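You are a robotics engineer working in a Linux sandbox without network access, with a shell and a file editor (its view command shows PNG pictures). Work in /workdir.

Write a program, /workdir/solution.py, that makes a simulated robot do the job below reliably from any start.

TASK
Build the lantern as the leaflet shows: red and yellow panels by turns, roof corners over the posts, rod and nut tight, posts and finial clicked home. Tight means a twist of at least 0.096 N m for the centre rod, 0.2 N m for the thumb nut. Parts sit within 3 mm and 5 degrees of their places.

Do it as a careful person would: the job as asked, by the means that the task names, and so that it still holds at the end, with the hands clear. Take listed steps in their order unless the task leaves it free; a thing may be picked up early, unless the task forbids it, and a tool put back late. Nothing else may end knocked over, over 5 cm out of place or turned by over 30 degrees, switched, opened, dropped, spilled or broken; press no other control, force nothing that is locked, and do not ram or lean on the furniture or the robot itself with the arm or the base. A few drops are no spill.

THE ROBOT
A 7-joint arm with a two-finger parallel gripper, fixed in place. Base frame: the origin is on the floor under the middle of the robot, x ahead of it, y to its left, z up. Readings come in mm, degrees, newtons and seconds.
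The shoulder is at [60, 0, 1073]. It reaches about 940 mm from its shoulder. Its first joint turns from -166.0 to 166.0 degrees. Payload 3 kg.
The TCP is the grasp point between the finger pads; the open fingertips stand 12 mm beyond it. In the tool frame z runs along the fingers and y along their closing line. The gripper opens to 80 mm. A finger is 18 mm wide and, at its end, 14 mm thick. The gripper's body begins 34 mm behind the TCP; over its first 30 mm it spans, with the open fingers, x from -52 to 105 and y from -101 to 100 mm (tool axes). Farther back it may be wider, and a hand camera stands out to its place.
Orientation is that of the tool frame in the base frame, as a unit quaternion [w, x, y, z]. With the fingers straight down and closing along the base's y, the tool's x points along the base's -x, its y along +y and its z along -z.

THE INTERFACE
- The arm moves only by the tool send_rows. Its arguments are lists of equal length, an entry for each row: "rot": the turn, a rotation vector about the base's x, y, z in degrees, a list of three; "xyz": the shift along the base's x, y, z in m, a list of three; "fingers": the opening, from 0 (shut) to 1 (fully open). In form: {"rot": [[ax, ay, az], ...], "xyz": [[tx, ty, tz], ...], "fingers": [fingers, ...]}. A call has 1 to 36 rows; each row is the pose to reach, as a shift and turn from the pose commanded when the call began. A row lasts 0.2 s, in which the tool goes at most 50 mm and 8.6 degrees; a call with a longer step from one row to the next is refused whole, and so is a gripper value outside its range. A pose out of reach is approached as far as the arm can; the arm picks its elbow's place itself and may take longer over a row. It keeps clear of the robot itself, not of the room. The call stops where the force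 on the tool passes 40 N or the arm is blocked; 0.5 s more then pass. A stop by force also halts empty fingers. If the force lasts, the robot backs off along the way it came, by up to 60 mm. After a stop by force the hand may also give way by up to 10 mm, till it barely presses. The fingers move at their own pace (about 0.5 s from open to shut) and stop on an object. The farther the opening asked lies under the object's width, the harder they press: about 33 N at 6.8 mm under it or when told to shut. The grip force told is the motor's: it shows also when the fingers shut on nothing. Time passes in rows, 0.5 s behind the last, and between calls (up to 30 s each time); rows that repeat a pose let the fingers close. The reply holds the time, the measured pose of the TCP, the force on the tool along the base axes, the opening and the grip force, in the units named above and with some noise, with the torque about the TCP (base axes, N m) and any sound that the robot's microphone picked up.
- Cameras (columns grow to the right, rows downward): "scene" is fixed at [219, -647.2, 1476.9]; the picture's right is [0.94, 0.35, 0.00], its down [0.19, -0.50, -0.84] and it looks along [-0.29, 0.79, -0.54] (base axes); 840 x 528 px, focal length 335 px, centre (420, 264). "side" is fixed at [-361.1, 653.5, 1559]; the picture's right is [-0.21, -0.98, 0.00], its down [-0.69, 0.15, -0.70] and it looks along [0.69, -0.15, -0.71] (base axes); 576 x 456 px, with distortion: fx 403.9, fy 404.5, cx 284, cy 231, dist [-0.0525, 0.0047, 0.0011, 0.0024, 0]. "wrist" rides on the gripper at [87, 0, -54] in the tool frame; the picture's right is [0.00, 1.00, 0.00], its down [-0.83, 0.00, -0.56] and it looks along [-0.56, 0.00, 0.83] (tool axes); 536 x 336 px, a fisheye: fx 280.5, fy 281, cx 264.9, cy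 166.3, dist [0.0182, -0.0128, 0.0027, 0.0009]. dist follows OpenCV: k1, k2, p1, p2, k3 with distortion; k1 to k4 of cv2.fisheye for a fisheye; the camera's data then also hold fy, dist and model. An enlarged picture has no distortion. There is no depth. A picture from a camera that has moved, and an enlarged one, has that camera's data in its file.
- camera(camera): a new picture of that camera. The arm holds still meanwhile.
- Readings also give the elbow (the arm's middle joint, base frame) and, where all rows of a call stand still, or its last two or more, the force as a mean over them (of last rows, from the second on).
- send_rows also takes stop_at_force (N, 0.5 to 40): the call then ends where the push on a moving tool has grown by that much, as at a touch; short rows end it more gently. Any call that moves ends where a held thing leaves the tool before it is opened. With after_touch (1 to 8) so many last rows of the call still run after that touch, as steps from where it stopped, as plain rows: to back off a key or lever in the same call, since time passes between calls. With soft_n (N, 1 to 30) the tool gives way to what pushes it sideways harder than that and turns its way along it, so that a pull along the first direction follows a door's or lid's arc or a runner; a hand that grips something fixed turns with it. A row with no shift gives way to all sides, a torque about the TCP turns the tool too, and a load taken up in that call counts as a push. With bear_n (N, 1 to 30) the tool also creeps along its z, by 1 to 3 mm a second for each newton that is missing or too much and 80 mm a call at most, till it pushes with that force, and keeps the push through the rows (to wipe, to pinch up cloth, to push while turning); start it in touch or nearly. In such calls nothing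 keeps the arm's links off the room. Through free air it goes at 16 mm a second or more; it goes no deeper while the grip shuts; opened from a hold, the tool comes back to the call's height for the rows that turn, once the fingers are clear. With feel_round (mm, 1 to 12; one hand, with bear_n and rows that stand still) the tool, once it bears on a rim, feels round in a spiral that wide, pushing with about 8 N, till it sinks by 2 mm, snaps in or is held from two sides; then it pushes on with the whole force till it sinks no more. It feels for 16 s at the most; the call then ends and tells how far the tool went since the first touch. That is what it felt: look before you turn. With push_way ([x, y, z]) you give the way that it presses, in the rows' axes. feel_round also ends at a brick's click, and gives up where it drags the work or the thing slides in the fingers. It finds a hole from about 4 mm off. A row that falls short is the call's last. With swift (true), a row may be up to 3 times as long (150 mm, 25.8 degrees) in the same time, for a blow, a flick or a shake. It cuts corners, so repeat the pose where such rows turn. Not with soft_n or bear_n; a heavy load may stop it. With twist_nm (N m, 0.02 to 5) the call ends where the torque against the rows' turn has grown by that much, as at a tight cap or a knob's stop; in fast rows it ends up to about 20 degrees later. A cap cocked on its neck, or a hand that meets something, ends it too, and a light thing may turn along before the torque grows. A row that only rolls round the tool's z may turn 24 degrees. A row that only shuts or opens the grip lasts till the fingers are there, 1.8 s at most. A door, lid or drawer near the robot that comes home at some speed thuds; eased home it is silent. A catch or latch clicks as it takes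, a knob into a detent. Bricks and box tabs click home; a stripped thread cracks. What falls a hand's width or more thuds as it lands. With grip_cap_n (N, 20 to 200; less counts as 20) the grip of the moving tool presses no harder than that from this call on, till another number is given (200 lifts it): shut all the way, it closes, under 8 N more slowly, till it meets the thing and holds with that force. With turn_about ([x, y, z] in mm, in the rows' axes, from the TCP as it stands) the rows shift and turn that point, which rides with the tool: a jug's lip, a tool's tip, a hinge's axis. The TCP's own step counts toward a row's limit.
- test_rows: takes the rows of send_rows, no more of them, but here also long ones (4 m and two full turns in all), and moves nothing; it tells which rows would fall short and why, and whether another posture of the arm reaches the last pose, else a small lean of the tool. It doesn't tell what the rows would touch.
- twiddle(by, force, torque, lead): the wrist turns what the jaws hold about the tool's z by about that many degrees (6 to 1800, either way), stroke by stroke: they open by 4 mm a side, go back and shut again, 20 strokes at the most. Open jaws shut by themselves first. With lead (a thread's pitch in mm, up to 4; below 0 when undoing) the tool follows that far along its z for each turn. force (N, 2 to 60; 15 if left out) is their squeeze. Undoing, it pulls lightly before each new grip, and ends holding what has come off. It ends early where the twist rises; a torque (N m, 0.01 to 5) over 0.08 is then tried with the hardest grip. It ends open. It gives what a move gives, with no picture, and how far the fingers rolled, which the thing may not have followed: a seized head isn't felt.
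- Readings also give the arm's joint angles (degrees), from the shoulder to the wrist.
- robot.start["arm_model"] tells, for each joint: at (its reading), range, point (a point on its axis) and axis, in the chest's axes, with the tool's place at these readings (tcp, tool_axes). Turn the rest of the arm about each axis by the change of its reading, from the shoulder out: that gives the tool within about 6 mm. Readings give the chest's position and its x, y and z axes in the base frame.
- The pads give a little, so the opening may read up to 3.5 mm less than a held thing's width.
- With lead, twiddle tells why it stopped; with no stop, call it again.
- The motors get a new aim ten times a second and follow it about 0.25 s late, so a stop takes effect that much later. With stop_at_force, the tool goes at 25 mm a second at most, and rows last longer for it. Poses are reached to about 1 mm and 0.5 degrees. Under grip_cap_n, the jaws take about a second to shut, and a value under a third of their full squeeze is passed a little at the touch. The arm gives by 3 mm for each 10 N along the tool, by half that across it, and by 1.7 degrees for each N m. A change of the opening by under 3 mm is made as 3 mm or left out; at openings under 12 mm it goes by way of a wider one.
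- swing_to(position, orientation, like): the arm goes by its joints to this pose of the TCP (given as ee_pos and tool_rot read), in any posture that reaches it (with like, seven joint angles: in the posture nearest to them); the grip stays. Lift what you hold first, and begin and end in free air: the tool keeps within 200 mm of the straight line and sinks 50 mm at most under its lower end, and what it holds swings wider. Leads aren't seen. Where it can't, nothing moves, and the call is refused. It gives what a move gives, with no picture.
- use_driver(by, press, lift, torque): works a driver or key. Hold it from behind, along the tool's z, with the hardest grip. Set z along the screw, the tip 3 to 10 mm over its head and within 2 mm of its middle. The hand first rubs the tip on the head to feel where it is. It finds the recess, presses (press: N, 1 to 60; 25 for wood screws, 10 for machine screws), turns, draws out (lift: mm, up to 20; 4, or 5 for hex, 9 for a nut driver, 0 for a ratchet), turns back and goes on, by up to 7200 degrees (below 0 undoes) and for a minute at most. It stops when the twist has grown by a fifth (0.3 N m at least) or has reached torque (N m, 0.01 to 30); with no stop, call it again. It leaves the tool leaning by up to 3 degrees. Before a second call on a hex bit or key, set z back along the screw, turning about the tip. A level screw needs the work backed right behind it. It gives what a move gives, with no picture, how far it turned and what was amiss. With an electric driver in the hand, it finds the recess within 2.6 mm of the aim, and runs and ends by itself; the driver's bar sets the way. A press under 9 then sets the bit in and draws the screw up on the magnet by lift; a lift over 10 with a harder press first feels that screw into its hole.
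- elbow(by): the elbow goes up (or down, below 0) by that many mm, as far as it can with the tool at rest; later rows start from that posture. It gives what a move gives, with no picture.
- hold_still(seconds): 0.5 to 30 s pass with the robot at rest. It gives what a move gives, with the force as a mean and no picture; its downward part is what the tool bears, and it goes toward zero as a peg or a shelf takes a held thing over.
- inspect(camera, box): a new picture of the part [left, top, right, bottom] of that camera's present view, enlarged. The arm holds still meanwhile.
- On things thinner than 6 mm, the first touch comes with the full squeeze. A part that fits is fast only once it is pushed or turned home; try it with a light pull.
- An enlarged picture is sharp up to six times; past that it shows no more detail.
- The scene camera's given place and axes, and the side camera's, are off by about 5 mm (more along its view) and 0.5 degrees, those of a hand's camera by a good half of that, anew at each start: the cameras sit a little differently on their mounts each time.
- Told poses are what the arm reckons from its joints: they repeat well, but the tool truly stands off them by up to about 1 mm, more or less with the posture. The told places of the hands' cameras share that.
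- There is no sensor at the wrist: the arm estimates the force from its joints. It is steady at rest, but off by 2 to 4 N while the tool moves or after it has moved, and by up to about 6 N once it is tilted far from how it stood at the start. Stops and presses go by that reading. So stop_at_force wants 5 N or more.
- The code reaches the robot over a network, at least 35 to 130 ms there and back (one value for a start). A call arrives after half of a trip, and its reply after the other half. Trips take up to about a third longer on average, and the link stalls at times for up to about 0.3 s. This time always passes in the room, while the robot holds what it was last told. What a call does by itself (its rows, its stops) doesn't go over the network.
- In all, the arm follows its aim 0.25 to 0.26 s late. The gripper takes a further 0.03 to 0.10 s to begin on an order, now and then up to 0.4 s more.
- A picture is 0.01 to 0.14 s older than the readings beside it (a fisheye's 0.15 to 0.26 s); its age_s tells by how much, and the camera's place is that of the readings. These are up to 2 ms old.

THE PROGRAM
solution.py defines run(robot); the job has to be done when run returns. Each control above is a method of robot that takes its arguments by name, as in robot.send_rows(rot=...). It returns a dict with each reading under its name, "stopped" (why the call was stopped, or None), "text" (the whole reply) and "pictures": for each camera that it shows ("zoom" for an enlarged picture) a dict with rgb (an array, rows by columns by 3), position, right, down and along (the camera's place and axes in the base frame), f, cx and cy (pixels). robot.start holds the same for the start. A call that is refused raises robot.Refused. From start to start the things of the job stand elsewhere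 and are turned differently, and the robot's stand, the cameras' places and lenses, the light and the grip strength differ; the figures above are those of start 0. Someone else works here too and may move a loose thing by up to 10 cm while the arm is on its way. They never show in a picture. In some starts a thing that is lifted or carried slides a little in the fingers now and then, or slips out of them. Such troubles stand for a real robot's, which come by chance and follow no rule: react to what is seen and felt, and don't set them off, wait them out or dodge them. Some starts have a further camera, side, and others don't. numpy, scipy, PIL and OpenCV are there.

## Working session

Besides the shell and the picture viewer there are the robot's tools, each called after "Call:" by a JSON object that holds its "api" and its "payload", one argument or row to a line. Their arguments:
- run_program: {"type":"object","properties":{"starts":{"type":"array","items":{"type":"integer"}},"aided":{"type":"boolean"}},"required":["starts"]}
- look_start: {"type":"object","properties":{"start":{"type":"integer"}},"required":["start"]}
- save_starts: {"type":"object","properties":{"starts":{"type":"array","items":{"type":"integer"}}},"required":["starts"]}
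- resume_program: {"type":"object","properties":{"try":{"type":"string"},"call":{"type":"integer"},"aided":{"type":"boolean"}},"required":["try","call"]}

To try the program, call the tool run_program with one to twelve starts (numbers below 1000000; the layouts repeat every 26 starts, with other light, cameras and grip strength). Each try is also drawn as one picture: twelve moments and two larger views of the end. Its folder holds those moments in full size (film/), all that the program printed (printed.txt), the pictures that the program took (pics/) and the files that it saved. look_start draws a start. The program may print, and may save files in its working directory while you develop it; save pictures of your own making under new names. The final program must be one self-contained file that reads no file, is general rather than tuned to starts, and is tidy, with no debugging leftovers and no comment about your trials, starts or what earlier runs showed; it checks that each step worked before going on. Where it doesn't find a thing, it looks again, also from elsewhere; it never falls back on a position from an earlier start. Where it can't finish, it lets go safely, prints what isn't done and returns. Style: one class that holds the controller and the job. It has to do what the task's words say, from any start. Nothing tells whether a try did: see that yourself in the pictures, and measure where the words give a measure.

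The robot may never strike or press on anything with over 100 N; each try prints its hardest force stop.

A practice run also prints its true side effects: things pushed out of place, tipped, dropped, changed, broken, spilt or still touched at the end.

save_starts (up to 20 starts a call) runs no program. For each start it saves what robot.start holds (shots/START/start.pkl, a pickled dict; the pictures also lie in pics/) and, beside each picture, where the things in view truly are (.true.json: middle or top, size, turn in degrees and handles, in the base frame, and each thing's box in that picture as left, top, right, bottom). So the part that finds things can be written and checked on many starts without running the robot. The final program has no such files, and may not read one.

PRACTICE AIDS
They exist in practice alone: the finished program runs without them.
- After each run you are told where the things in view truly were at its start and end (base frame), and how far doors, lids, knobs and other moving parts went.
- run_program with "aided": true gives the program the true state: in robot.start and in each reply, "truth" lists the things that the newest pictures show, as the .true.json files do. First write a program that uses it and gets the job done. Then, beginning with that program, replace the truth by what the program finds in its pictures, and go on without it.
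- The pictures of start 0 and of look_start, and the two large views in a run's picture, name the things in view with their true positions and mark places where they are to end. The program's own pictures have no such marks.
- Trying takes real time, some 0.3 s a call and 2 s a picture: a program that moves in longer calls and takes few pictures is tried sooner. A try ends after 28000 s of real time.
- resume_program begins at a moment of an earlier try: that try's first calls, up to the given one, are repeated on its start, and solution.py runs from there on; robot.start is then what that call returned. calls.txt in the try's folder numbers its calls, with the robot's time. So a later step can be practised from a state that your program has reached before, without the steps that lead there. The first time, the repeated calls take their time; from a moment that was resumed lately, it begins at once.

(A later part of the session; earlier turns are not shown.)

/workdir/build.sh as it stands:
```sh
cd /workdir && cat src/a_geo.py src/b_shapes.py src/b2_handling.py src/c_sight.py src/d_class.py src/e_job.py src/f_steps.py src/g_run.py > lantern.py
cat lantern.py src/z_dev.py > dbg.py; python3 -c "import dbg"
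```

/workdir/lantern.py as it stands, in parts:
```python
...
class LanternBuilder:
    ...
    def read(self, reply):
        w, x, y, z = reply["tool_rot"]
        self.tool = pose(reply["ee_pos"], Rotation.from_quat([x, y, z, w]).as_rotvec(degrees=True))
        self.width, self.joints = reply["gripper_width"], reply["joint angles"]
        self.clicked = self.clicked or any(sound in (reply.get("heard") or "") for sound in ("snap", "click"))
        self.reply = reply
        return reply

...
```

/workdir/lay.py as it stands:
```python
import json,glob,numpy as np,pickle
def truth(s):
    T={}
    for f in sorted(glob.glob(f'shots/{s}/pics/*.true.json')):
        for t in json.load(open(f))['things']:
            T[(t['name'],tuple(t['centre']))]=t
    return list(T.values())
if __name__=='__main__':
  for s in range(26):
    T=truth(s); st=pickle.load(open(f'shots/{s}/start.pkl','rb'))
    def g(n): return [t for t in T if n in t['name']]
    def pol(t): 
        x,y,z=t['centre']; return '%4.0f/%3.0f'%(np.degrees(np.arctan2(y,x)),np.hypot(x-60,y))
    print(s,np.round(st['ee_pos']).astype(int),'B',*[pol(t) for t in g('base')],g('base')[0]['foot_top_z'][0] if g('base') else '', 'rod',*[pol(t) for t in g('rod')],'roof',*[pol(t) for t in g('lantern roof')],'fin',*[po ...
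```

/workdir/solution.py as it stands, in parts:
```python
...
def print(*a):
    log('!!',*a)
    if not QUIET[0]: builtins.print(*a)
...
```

```bash
cd /workdir && bash build.sh && awk 'length>120' lantern.py | wc -l; python3 -m pyflakes lantern.py 2>&1 | head; python3 - <<'E'
import re,collections
s=open('/workdir/lantern.py').read()
names=set(re.findall(r'def (\w+)',s))|set(re.findall(r'^([A-Z_]+) =',s,re.M))|set(re.findall(r'self\.(\w+)',s))
print([n for n in names if len(re.findall(r'\b'+n+r'\b',s))<2])
E
grep -v "^Trying" m1.txt | wc -l; grep -c -i "traceback\|error" m1.txt; cp lantern.py solution.py; cp -r src src_055; cat src/b_shapes.py src/c_sight.py | head -420
```

```text
0
python3.13: No module named pyflakes
['run', '__init__']
24
0
# ---------------------------------------------------------------- the hand and the parts

BASE_HEIGHT = 34.0
TRAY_HEIGHT = 8.0
SOCKET_CIRCLE = 78.0
GROOVE_CIRCLE = 67.55
CORNERS = range(0, 360, 60)
ROW = np.array([(0, y, 0) for y in range(-125, 126, 50)], float)

PALM = [block((0, 0, -49), (38, 202, 26)), block((0, 0, -88), (48, 202, 54)),
        block((-41, 0, -66), (24, 40, 36)), block((92, 0, -69), (26, 28, 24), (0, -34, 0)),
        block((55, 0, -85), (62, 12, 10), (0, -24, 0))]
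ARM_SKIN = np.vstack([skin(PALM, 6), skin([block((0, 0, -135), (76, 190, 40)), drum(50, -270, -115)], 14)])
WRIST_HEIGHT = 207.0
WRIST_OFFSET = 88.0
WRIST_RADIUS = 52.0
WRIST_BALLS = np.vstack([moved(spin(angle), [(WRIST_OFFSET, y, -WRIST_HEIGHT) for y in (0, 70)])
                         for angle in (-20, 20)])


def fingers(opening):
    return [solid for side in (-1, 1) for solid in (
        block((0, side * (opening / 2 + 7.3), 1), (18, 14.6, 21)),
        block((0, side * (opening / 2 + 13), -23), (21, 26, 28)))]


def hand_skin(opening):
    return np.vstack([ARM_SKIN, skin(fingers(opening), 5)])


def line(start, end, pitch=4.0):
    """Points along an edge, each with the edge's direction."""
    start, end = np.array(start, float), np.array(end, float)
    count = max(2, int(norm(end - start) / pitch))
    share = (np.arange(count)[:, None] + 0.5) / count
    return np.hstack([start + share * (end - start), np.tile(unit(end - start), (count, 1))])


def ring(radius, height, at=(0, 0, 0), angles=np.arange(7.5, 360, 15)):
    return np.hstack([at + radius * heading(angles) + height * UP, heading(angles + 90)])


def loop(corners, pitch=4.0):
    return np.vstack([line(a, b, pitch) for a, b in zip(corners, np.roll(corners, -1, 0))])


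def shifted_edges(matrix, edges):
    return np.hstack([moved(matrix, edges[:, :3]), edges[:, 3:] @ matrix[:3, :3].T])


def sixfold(edges):
    return np.vstack([shifted_edges(spin(angle), np.vstack(edges)) for angle in CORNERS])


def shape(colour, spins, solids=(), edges=(), profile=(), rims=(), rack=()):
    """A part's model, its foot at the origin. It looks the same when turned about z by any of
    the spins. A turned part gives its profile as (radius, height) and the indices of crisp rims."""
    spans = [(r0, h0, r1, h1, np.zeros(3)) for (r0, h0), (r1, h1) in zip(profile, profile[1:]) if h1 - h0 >= 1]
    solids = [*solids, *(drum(min(r0, r1), h0, h1) for r0, h0, r1, h1, _ in spans)]
    points = skin(solids, 7)
    low, high = points.min(0), points.max(0)
    border = np.array([22, 22, 0])
    cloud = np.random.default_rng(0).uniform(low - border, high + border, (20000, 3))
    cloud = cloud[distances(cloud, rack) > 0]
    beside = distances(cloud * (1, 1, 0), solids)
    return SimpleNamespace(
        colour=colour, spins=spins, solids=solids, spans=spans, skin=points, rack=rack,
        edges=np.vstack([*edges, *(ring(*profile[k]) for k in rims)]),
        inside=cloud[distances(cloud, solids) < -1][:96], around=cloud[(beside > 8) & (beside < 22)][:96],
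        middle=(low + high) / 2, radius=norm(points - (low + high) / 2, axis=1).max())


def combined(parts, colour="", spins=(0,), rack=()):
    """One model of several upright parts, each given as its model and its pose."""
    whole = shape(colour, spins, [solid for model, where in parts for solid in placed(where, model.solids)],
                  [shifted_edges(where, model.edges) for model, where in parts], rack=rack)
    whole.spans = [(*span[:4], where[:3, 3]) for model, where in parts for span in model.spans]
    return whole


def base_shape():
    groove = [(GROOVE_CIRCLE + x, y, BASE_HEIGHT) for x, y in ((-2.3, -28.5), (2.3, -28.5), (2.3, 28.5), (-2.3, 28.5))]
    side = line(98 * heading(0) + BASE_HEIGHT * UP, 98 * heading(60) + BASE_HEIGHT * UP, 8)
    socket = ring(7.75, BASE_HEIGHT, (SOCKET_CIRCLE, 0, 0))
    edges = sixfold([side, socket, loop(moved(spin(30), groove), 6)])
    stud = drum(4, BASE_HEIGHT, BASE_HEIGHT + 11)
    return shape("wood", CORNERS, [*prism(98, 0, BASE_HEIGHT), stud], [edges])


def frame_shape():
    solids = [block(5 * UP, (156, 10.5, 10), (0, 0, a)) for a in CORNERS[:3]] + [drum(14, 0, 10)]
    for a in CORNERS:
        solids += [block(GROOVE_CIRCLE * heading(a + 30) + 5 * UP, (14, 78, 10), (0, 0, a + 30)),
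                   drum(12, 0, 10, SOCKET_CIRCLE * heading(a))]
    corner = (SOCKET_CIRCLE, 0, 0)
    edges = [ring(5.8, 10, corner), ring(12, 10, corner, np.linspace(-70, 70, 8))]
    for side in (-1, 1):
        bar = moved(spin(30), [(GROOVE_CIRCLE + 7 * side, y, 10) for y in (-25, 25)])
        edges += [line(*bar, 5), line((18, 5.25 * side, 10), (60, 5.25 * side, 10), 5)]
    return shape("wood", CORNERS, solids, [sixfold(edges), ring(5.5, 10)])


def roof_shape():
    solids = prism(104, 0, 7) + prism(75, 7, 13) + prism(50, 13, 21) + prism(30, 21, 30)
    eave = line(104 * heading(0) + 7 * UP, 104 * heading(60) + 7 * UP, 5)
    return shape("red", CORNERS, solids, [sixfold([eave]), ring(4.5, 48)], [(16, 34), (16, 48)], [1])


def panel_shape(colour):
    edges = [loop([(x, y, z) for x, z in ((-28, 0), (28, 0), (28, 132), (-28, 132))]) for y in (-2, 2)]
    edges += [line((x, -1.6, z), (x, 1.6, z), 0.5) for x in (-28, 28) for z in (0, 132)]
    panel = shape(colour, (0, 180), [block(66 * UP, (56, 4, 132))], edges)
    border = loop([(x, 0, z) for x, z in ((-38, -10), (38, -10), (38, 142), (-38, 142))], 4.7)[:, :3]
    panel.around = np.random.default_rng(0).permutation(border)
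    return panel


def leaflet_shape():
    corners = [(0, -210, 0), (300, -210, 0), (300, 210, 0), (0, 210, 0)]
    return shape("pale", (0,), [block((150, 0, -2), (300, 420, 4))], [loop(corners, 10)])


ROUND = range(0, 360, 15)
SHAPES = {
    "base": base_shape(),
    "rod": shape("brass", ROUND, edges=[ring(8.1, 0)], rims=[1, 2, 5], rack=[block(14 * UP, (44, 44, 28))],
                 profile=[(8, 0), (8, 109.5), (6, 115), (3.8, 115), (3.8, 197.8), (3, 200)]),
    "lamp": shape("pale", ROUND, edges=[ring(9.4, 74.5)], rims=[0, 1, 3],
                  profile=[(19, 0), (19, 18), (18, 18), (18, 74.5)]),
    "post": shape("red", ROUND, rims=[1, 2, 3, 4],
                  profile=[(6, 0), (7.4, 2), (7.4, 134.7), (3.9, 134.7), (3.9, 141.8), (1.9, 144.4)]),
    "red panel": panel_shape("red"),
    "yellow panel": panel_shape("yellow"),
    "frame": frame_shape(),
    "roof": roof_shape(),
    "nut": shape("brass", ROUND, edges=[ring(4.3, 13)], profile=[(14.42, 0), (14.42, 12.5)], rims=[0, 1]),
    "finial": shape("red", ROUND, edges=[ring(4.2, 0)], rims=[0, 1, 6],
                    profile=[(9, 0), (9, 9.8), (6, 13), (10, 17.2), (11.5, 20), (10.6, 26.5), (3.9, 33)]),
    "leaflet": leaflet_shape(),
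}
SHAPES["post row"] = combined([(SHAPES["post"], pose(place)) for place in ROW], "red", (0, 180),
                              [block(10.5 * UP, (40, 290, 21))])
SHAPES["panel row"] = combined([(SHAPES["red panel"], pose(place)) for place in ROW], "red or yellow", (0, 180),
                               [block(10 * UP, (76, 290, 20))])


def outline(model, eye):
    """The model's edges and, where it is turned, its contour from an eye in the model's axes. Each has
    an anchor that it moves with: a contour's lies on the axis, as a width is a poor measure of distance."""
    edges, anchors, below = [model.edges], [model.edges[:, :3]], None
    for r0, h0, r1, h1, foot in model.spans:
        toward, slope = (eye - foot) * (1, 1, 0), (r1 - r0) / (h1 - h0)
        cosine = (r0 + slope * (eye[2] - foot[2] - h0)) / (norm(toward) + 1e-9)
        angle, contour = np.degrees(np.arccos(np.clip(cosine, -1, 1))), []
        for side in (-1, 1):
            out = heading(bearing(toward) + side * angle)
            if abs(cosine) < 1:
                pitch = np.clip((h1 - h0) / 10, 1, 4)
                contour.append(line(foot + r0 * out + h0 * UP, foot + r1 * out + h1 * UP, pitch))
            if below and below[:2] == (r0, h0) and slope < below[2]:
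                arc = np.arange(min(angle, below[3]) + 4, max(angle, below[3]), 8)
                contour.append(ring(r0, h0, foot, bearing(toward) + side * arc))
        edges += contour
        anchors += [foot * (1, 1, 0) + points[:, :3] * UP for points in contour]
        below = r1, h1, slope, angle
    return np.hstack([np.vstack(edges), np.vstack(anchors)])
# ---------------------------------------------------------------- pictures

LENS = pose((87, 0, -54.3), (0, -34.21, 0)) @ spin(90)


def project(view, points):
    """The pixels at which a view shows the points."""
    x, y, z = np.moveaxis((points - view.camera[:3, 3]) @ view.camera[:3, :3], -1, 0)
    if view.fisheye is None:
        scale = 1 / np.maximum(z, 1.0)
    else:
        off_axis = np.hypot(x, y) + 1e-9
        angle = np.arctan2(off_axis, z)
        scale = angle * np.polyval([*view.fisheye[::-1], 1], angle ** 2) / off_axis
    return np.stack([x * scale, y * scale], -1) * view.focal + view.centre


def within(view, pixels, border=3):
    return ((pixels > border) & (pixels < np.array(view.image.shape[1::-1]) - 1 - border)).all(-1)


def sample(image, pixels):
    """The image's values at a table of pixels."""
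    pixels = pixels.astype(np.float32)
    return cv2.remap(image, pixels[..., 0], pixels[..., 1], cv2.INTER_LINEAR, borderMode=cv2.BORDER_REPLICATE)


def tint(image):
    """Redness and yellowness, free of brightness."""
    level = np.log(image + 4)
    return level[..., :2] - level[..., 1:]


def likeness(views, colour, masked=()):
    """Each view with how well its pixels match a colour, from 0 to 1; -1 on the fingers and the masked solids."""
    maps = []
    for view in views:
        red, yellow = np.moveaxis(tint(view.image) - view.cast, -1, 0)
        matches = {
            "red": ramp(red, 0.45, 0.7) * ramp(red - yellow, 0, 0.25),
            "brass": ramp(yellow, 0.55, 0.85) * ramp(yellow - red, 0.1, 0.3),
            "yellow": ramp(yellow, 0.42, 0.55) * ramp(yellow - red, 0.15, 0.3) * ramp(yellow, 1.3, 1.0),
            "wood": ramp(red, 0.26, 0.34) * ramp(red, 0.8, 0.62) * ramp(yellow, 0.52, 0.4),
            "pale": ramp(red + yellow, 0.48, 0.36) * ramp(view.image[..., 1], 45, 70),
            "warm": ramp(red + yellow, 0.3, 0.4),
        }
        match = np.max([matches[name] for name in colour.split(" or ")], 0).astype(np.float32)
        for solid in [*view.hand[:4], *masked]:
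            pixels = np.clip(project(view, skin([solid], 20)), -9999, 9999)
            cv2.fillConvexPoly(match, cv2.convexHull(pixels.round().astype(np.int32)), -1)
        maps.append((view, match))
    return maps


def colour_share(maps, points):
    """For each row of points, their mean likeness, lessened where they were hardly seen."""
    total = seen = 0
    for view, match in maps:
        pixels = project(view, points)
        column, row = np.moveaxis(np.clip(pixels + 0.5, 0, np.array(match.shape[::-1]) - 1).astype(int), -1, 0)
        value = np.where(within(view, pixels), match[row, column], -1)
        total, seen = total + np.maximum(value, 0).sum(-1), seen + (value >= 0).sum(-1)
    return total / np.maximum(seen, 0.4 * len(maps) * points.shape[-2])


def contrasts(level):
    """Colour levels weighted so that a change of hue counts for more than a shadow."""
    shade = level.mean(-1, keepdims=True)
    return np.concatenate([0.77 * shade, 2.45 * (level - shade)], -1)


def doubled(x, y):
    """A direction at twice its angle, so that opposite directions are the same."""
    return np.stack([x * x - y * y, 2 * x * y], -1)


def edge_field(image):
    """For each pixel, the doubled direction across the edge there, as long as the edge is clear."""
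    down, across = np.gradient(contrasts(np.log(image + 12)), axis=(0, 1))
    strength = np.sqrt((down ** 2 + across ** 2).sum(2, keepdims=True)) + 1e-6
    return (doubled(across, down).sum(2) / (strength * (strength + 0.08))).astype(np.float32)


def nearest_edges(view, pixels, normals, reach):
    """For each expected edge, the offset of the edge that the view shows and the trust in it."""
    offsets = np.arange(-reach - 1, reach + 1.1, 0.5)
    across = pixels[:, None] + offsets[:, None] * normals[:, None]
    along = normals[:, None, ::-1] * (1, -1)
    values = sum(sample(view.image, across + step * along) for step in (-1.5, 0, 1.5)) / 3
    slope = values[:, 2:] - values[:, :-2]
    steepness, contrast = norm(slope, axis=2), norm(contrasts(slope / (values[:, 1:-1] + 12)), axis=2)[:, 1:-1]
    before, here, after, offsets = steepness[:, :-2], steepness[:, 1:-1], steepness[:, 2:], offsets[2:-2]
    merit = np.sqrt(contrast) * np.exp(-0.8 * (offsets / reach) ** 2) * ((here >= before) & (here > after))
    best = np.arange(len(merit)), merit.argmax(1)
    fine = 0.25 * (before - after)[best] / np.minimum((before - 2 * here + after)[best], -1e-6)
    return offsets[best[1]] + np.clip(fine, -0.5, 0.5), ramp(contrast[best], 0.02, 0.07) * (merit[best] > 0)


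def importance(sights):
    """For each point of the outline, its share in pinning down all the ways in which the model may move."""
    slopes = np.abs(np.hstack([(motion * normals).sum(2) for *_, normals, motion in sights]))
    shares = (slopes / (slopes.mean(1, keepdims=True) + 0.1)).sum(0) + 0.2
    return shares / shares.sum()


def rough_matches(sights, count):
    """A few moves, in units of their spread, that put much of the outline on edges. Random moves are
    tried; the best that differ are then each improved by ever finer ones."""
    dice = np.random.default_rng(0)
    motions = np.concatenate([sight[3] for sight in sights], 1)
    typical = np.percentile(norm(motions, axis=(0, 2)), 70)
    shares = np.split(importance(sights)[:, None], np.cumsum([len(sight[1]) for sight in sights]))

    def merits(moves, share):
        total, flat = 0, moves.reshape(-1, count)
        for (view, pixels, normals, motion), weights in zip(sights, shares):
            field = cv2.GaussianBlur(view.edges, (0, 0), np.clip(share * typical / 8, 0.5, 8))
            found = sample(field, pixels + np.tensordot(flat, motion, 1))
            total = total + np.tensordot(found, weights * doubled(*normals.T), 2)
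        return (total - 0.001 * (flat ** 2).sum(1)).reshape(moves.shape[:-1])

    moves = dice.normal(size=(2000, count)) * dice.uniform(0.2, 1.2, (2000, 1))
    moves, best = moves[np.argsort(-merits(moves, 1))[:400]], []
    while len(best) < 8 and len(moves):
        best.append(moves[0])
        moves = moves[norm(np.tensordot(moves - moves[0], motions, 1), axis=2).max(1) > 0.5 * typical]
    best = np.array(best)
    for share in (0.3, 0.15, 0.07):
        moves = best[:, None] + share * dice.normal(size=(len(best), 80, count)) * np.linspace(0, 1.3, 80)[:, None]
        merit = merits(moves, share)
        best = moves[np.arange(len(best)), merit.argmax(1)]
    return best[np.argsort(-merit.max(1))]


def fit_outline(views, model, start, spread, about=None, others=(), mount_spread=(0,) * 6):
    """Moves a model until its outline lies on the edges that the views show.

    spread: how far off the start may be, as a shift and a turn in the axes of the pose `about`.
    others: solids that may hide it. mount_spread: the same for the camera on its mount.
    Gives the pose, the share of the outline that is seen, the share of that which lies on edges
    (support), and the camera's correction."""
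    about = pose(start[:3, 3]) if about is None else about
    ways = np.diag(np.array([*spread, *mount_spread], float))
    ways = ways[ways.any(1)]

    def where(state):
        return about @ pose(state[:3], state[3:6]) @ inv(about) @ start

    def shown(state, view, points):
        mount = view.camera @ pose(state[6:9], state[9:]) @ inv(view.camera)
        return project(view, moved(inv(mount) @ where(state), points))

    def sights_at(state):
        """For each view: the pixels of the visible outline, its normals, and how each way moves it."""
        sights, part = [], where(state)
        for view in views:
            eye = view.camera[:3, 3]
            edges = outline(model, moved(inv(part), eye))
            edges = edges[within(view, shown(state, view, edges[:, :3]))]
            edges = edges[~hidden(eye, moved(part, edges[:, :3]), [*placed(part, model.solids), *view.hand, *others])]
            if len(edges):
                pixels, anchors = shown(state, view, edges[:, :3]), shown(state, view, edges[:, 6:])
                normals = unit(shown(state, view, edges[:, :3] + 0.2 * edges[:, 3:6]) - pixels)[:, ::-1] * (-1, 1)
                motion = np.array([(shown(state + way / 100, view, edges[:, 6:]) - anchors) * 100 for way in ways])
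                sights.append((view, pixels, normals, motion))
        return sights if sum(len(sight[1]) for sight in sights) >= 12 else []

    def polished(move):
        """The move refined by robust least squares, and the share of the outline that then lies on edges."""
        for reach in (4, 3):
            sights = sights_at(move @ ways)
            if not sights:
                return move, 0.0
            slopes = np.hstack([(motion * normals).sum(2) for *_, normals, motion in sights])
            miss, trust = np.hstack([nearest_edges(*sight[:3], reach) for sight in sights])
            step = np.zeros(len(ways))
            for _ in range(6):
                weighted = slopes * trust / (1 + (miss - step @ slopes) ** 2) ** 2 / 4
                step = np.linalg.solve(weighted @ slopes.T + np.eye(len(ways)), weighted @ miss - move)
            move = move + step
        return move, importance(sights) @ ((np.abs(miss - step @ slopes) < 1.2) & (trust > 0.3))

    sights = sights_at(np.zeros(12))
    tries = [polished(move) for move in [np.zeros(len(ways)), *rough_matches(sights, len(ways))[:4]]] if sights else []
    move, _ = max(tries, key=lambda entry: entry[1] - 0.004 * entry[0] @ entry[0], default=(np.zeros(len(ways)), 0))
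    move, support = polished(move)
    state = move @ ways
    seen = max((len(sight[1]) for sight in sights), default=0) / len(outline(model, 1000 * heading(0)))
    return SimpleNamespace(pose=where(state), support=support, seen=seen, mount=pose(state[6:9], state[9:]))


def colour_cloud(maps, places):
    """The points in space, over the places, at which the views agree in showing the colour; the surest mostly first."""
    ball = 4 * np.vstack([np.eye(3), -np.eye(3)])
    layers = [places + height * UP for height in range(2, 250, 4)]
    points = np.vstack([layer[colour_share(maps, layer[:, None]) > 0.3] for layer in layers])
    share = colour_share(maps, points[:, None] + ball) + np.random.default_rng(0).uniform(0, 0.35, len(points))
    return points[np.argsort(-share)]


def attitudes(model, steepest):
    """Poses of the model, its middle at the origin, turned every way up to a tilt."""
    rolls = [0] if model.spins is ROUND else np.linspace(0, model.spins[1], 6, endpoint=False)
    return [spin(angle) @ pose(turn=(0, tilt, 0)) @ spin(roll) @ pose(-model.middle)
            for tilt in range(0, steepest + 1, 10) for roll in rolls
            for angle in np.linspace(0, 360, 1 + int(35 * np.sin(np.radians(tilt))), endpoint=False)]


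def self_cover(maps, model, where):
    """How much of the model's surround the views show against the model itself, as a ratio to the rest."""
    eyes = moved(inv(where), [view.camera[:3, 3] for view, _ in maps])
    share = np.mean([hidden(eye, 3 * model.around - 2 * eye, model.solids) for eye in eyes])
    return share / (1 - 0.8 * share)


def colour_places(maps, model, rests, places, count):
    """The poses, each a rest shifted to one of the places, that best match the model's colour."""
    scored = []
    for rest in rests:
        kept, inside, around = places, moved(rest, model.inside), moved(rest, model.around)
        for points, limit in ((3, 8000), (12, 1500), (96, 300)):
            share = colour_share(maps, kept[:, None] + inside[:points])
            if points > 3:
                share -= 0.8 * colour_share(maps, kept[:, None] + around[:points])
            best = np.argsort(-share)[:min(limit, 50 + len(share) // 4)]
            kept, share = kept[best], share[best]
        if len(kept) and share[0] > 0.08:
            gain = 1 + 0.8 * self_cover(maps, model, pose(kept[0]) @ rest)
            scored += [(value * gain, place, rest) for value, place in zip(share, kept) if value > 0.08]
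    chosen, spacing = [], 0.6 * min(model.radius, 40)
    ends = [0 * UP, 2 * model.middle] + ([model.edges[0, :3]] if model.spins is CORNERS else [])
    for _, place, rest in sorted(scored, key=lambda entry: -entry[0]):
        candidate = rest.copy()
        candidate[:3, 3] += place
        gaps = (norm(moved(candidate - other, ends), axis=1).max() for other in chosen)
        if len(chosen) < count and all(gap > spacing for gap in gaps):
            chosen.append(candidate)
    return chosen
```

```bash
cd /workdir && sleep 20; grep -v "^Trying" m1.txt | wc -l; pgrep -f mock.py; cmp lantern.py solution.py
```

```text
26
```

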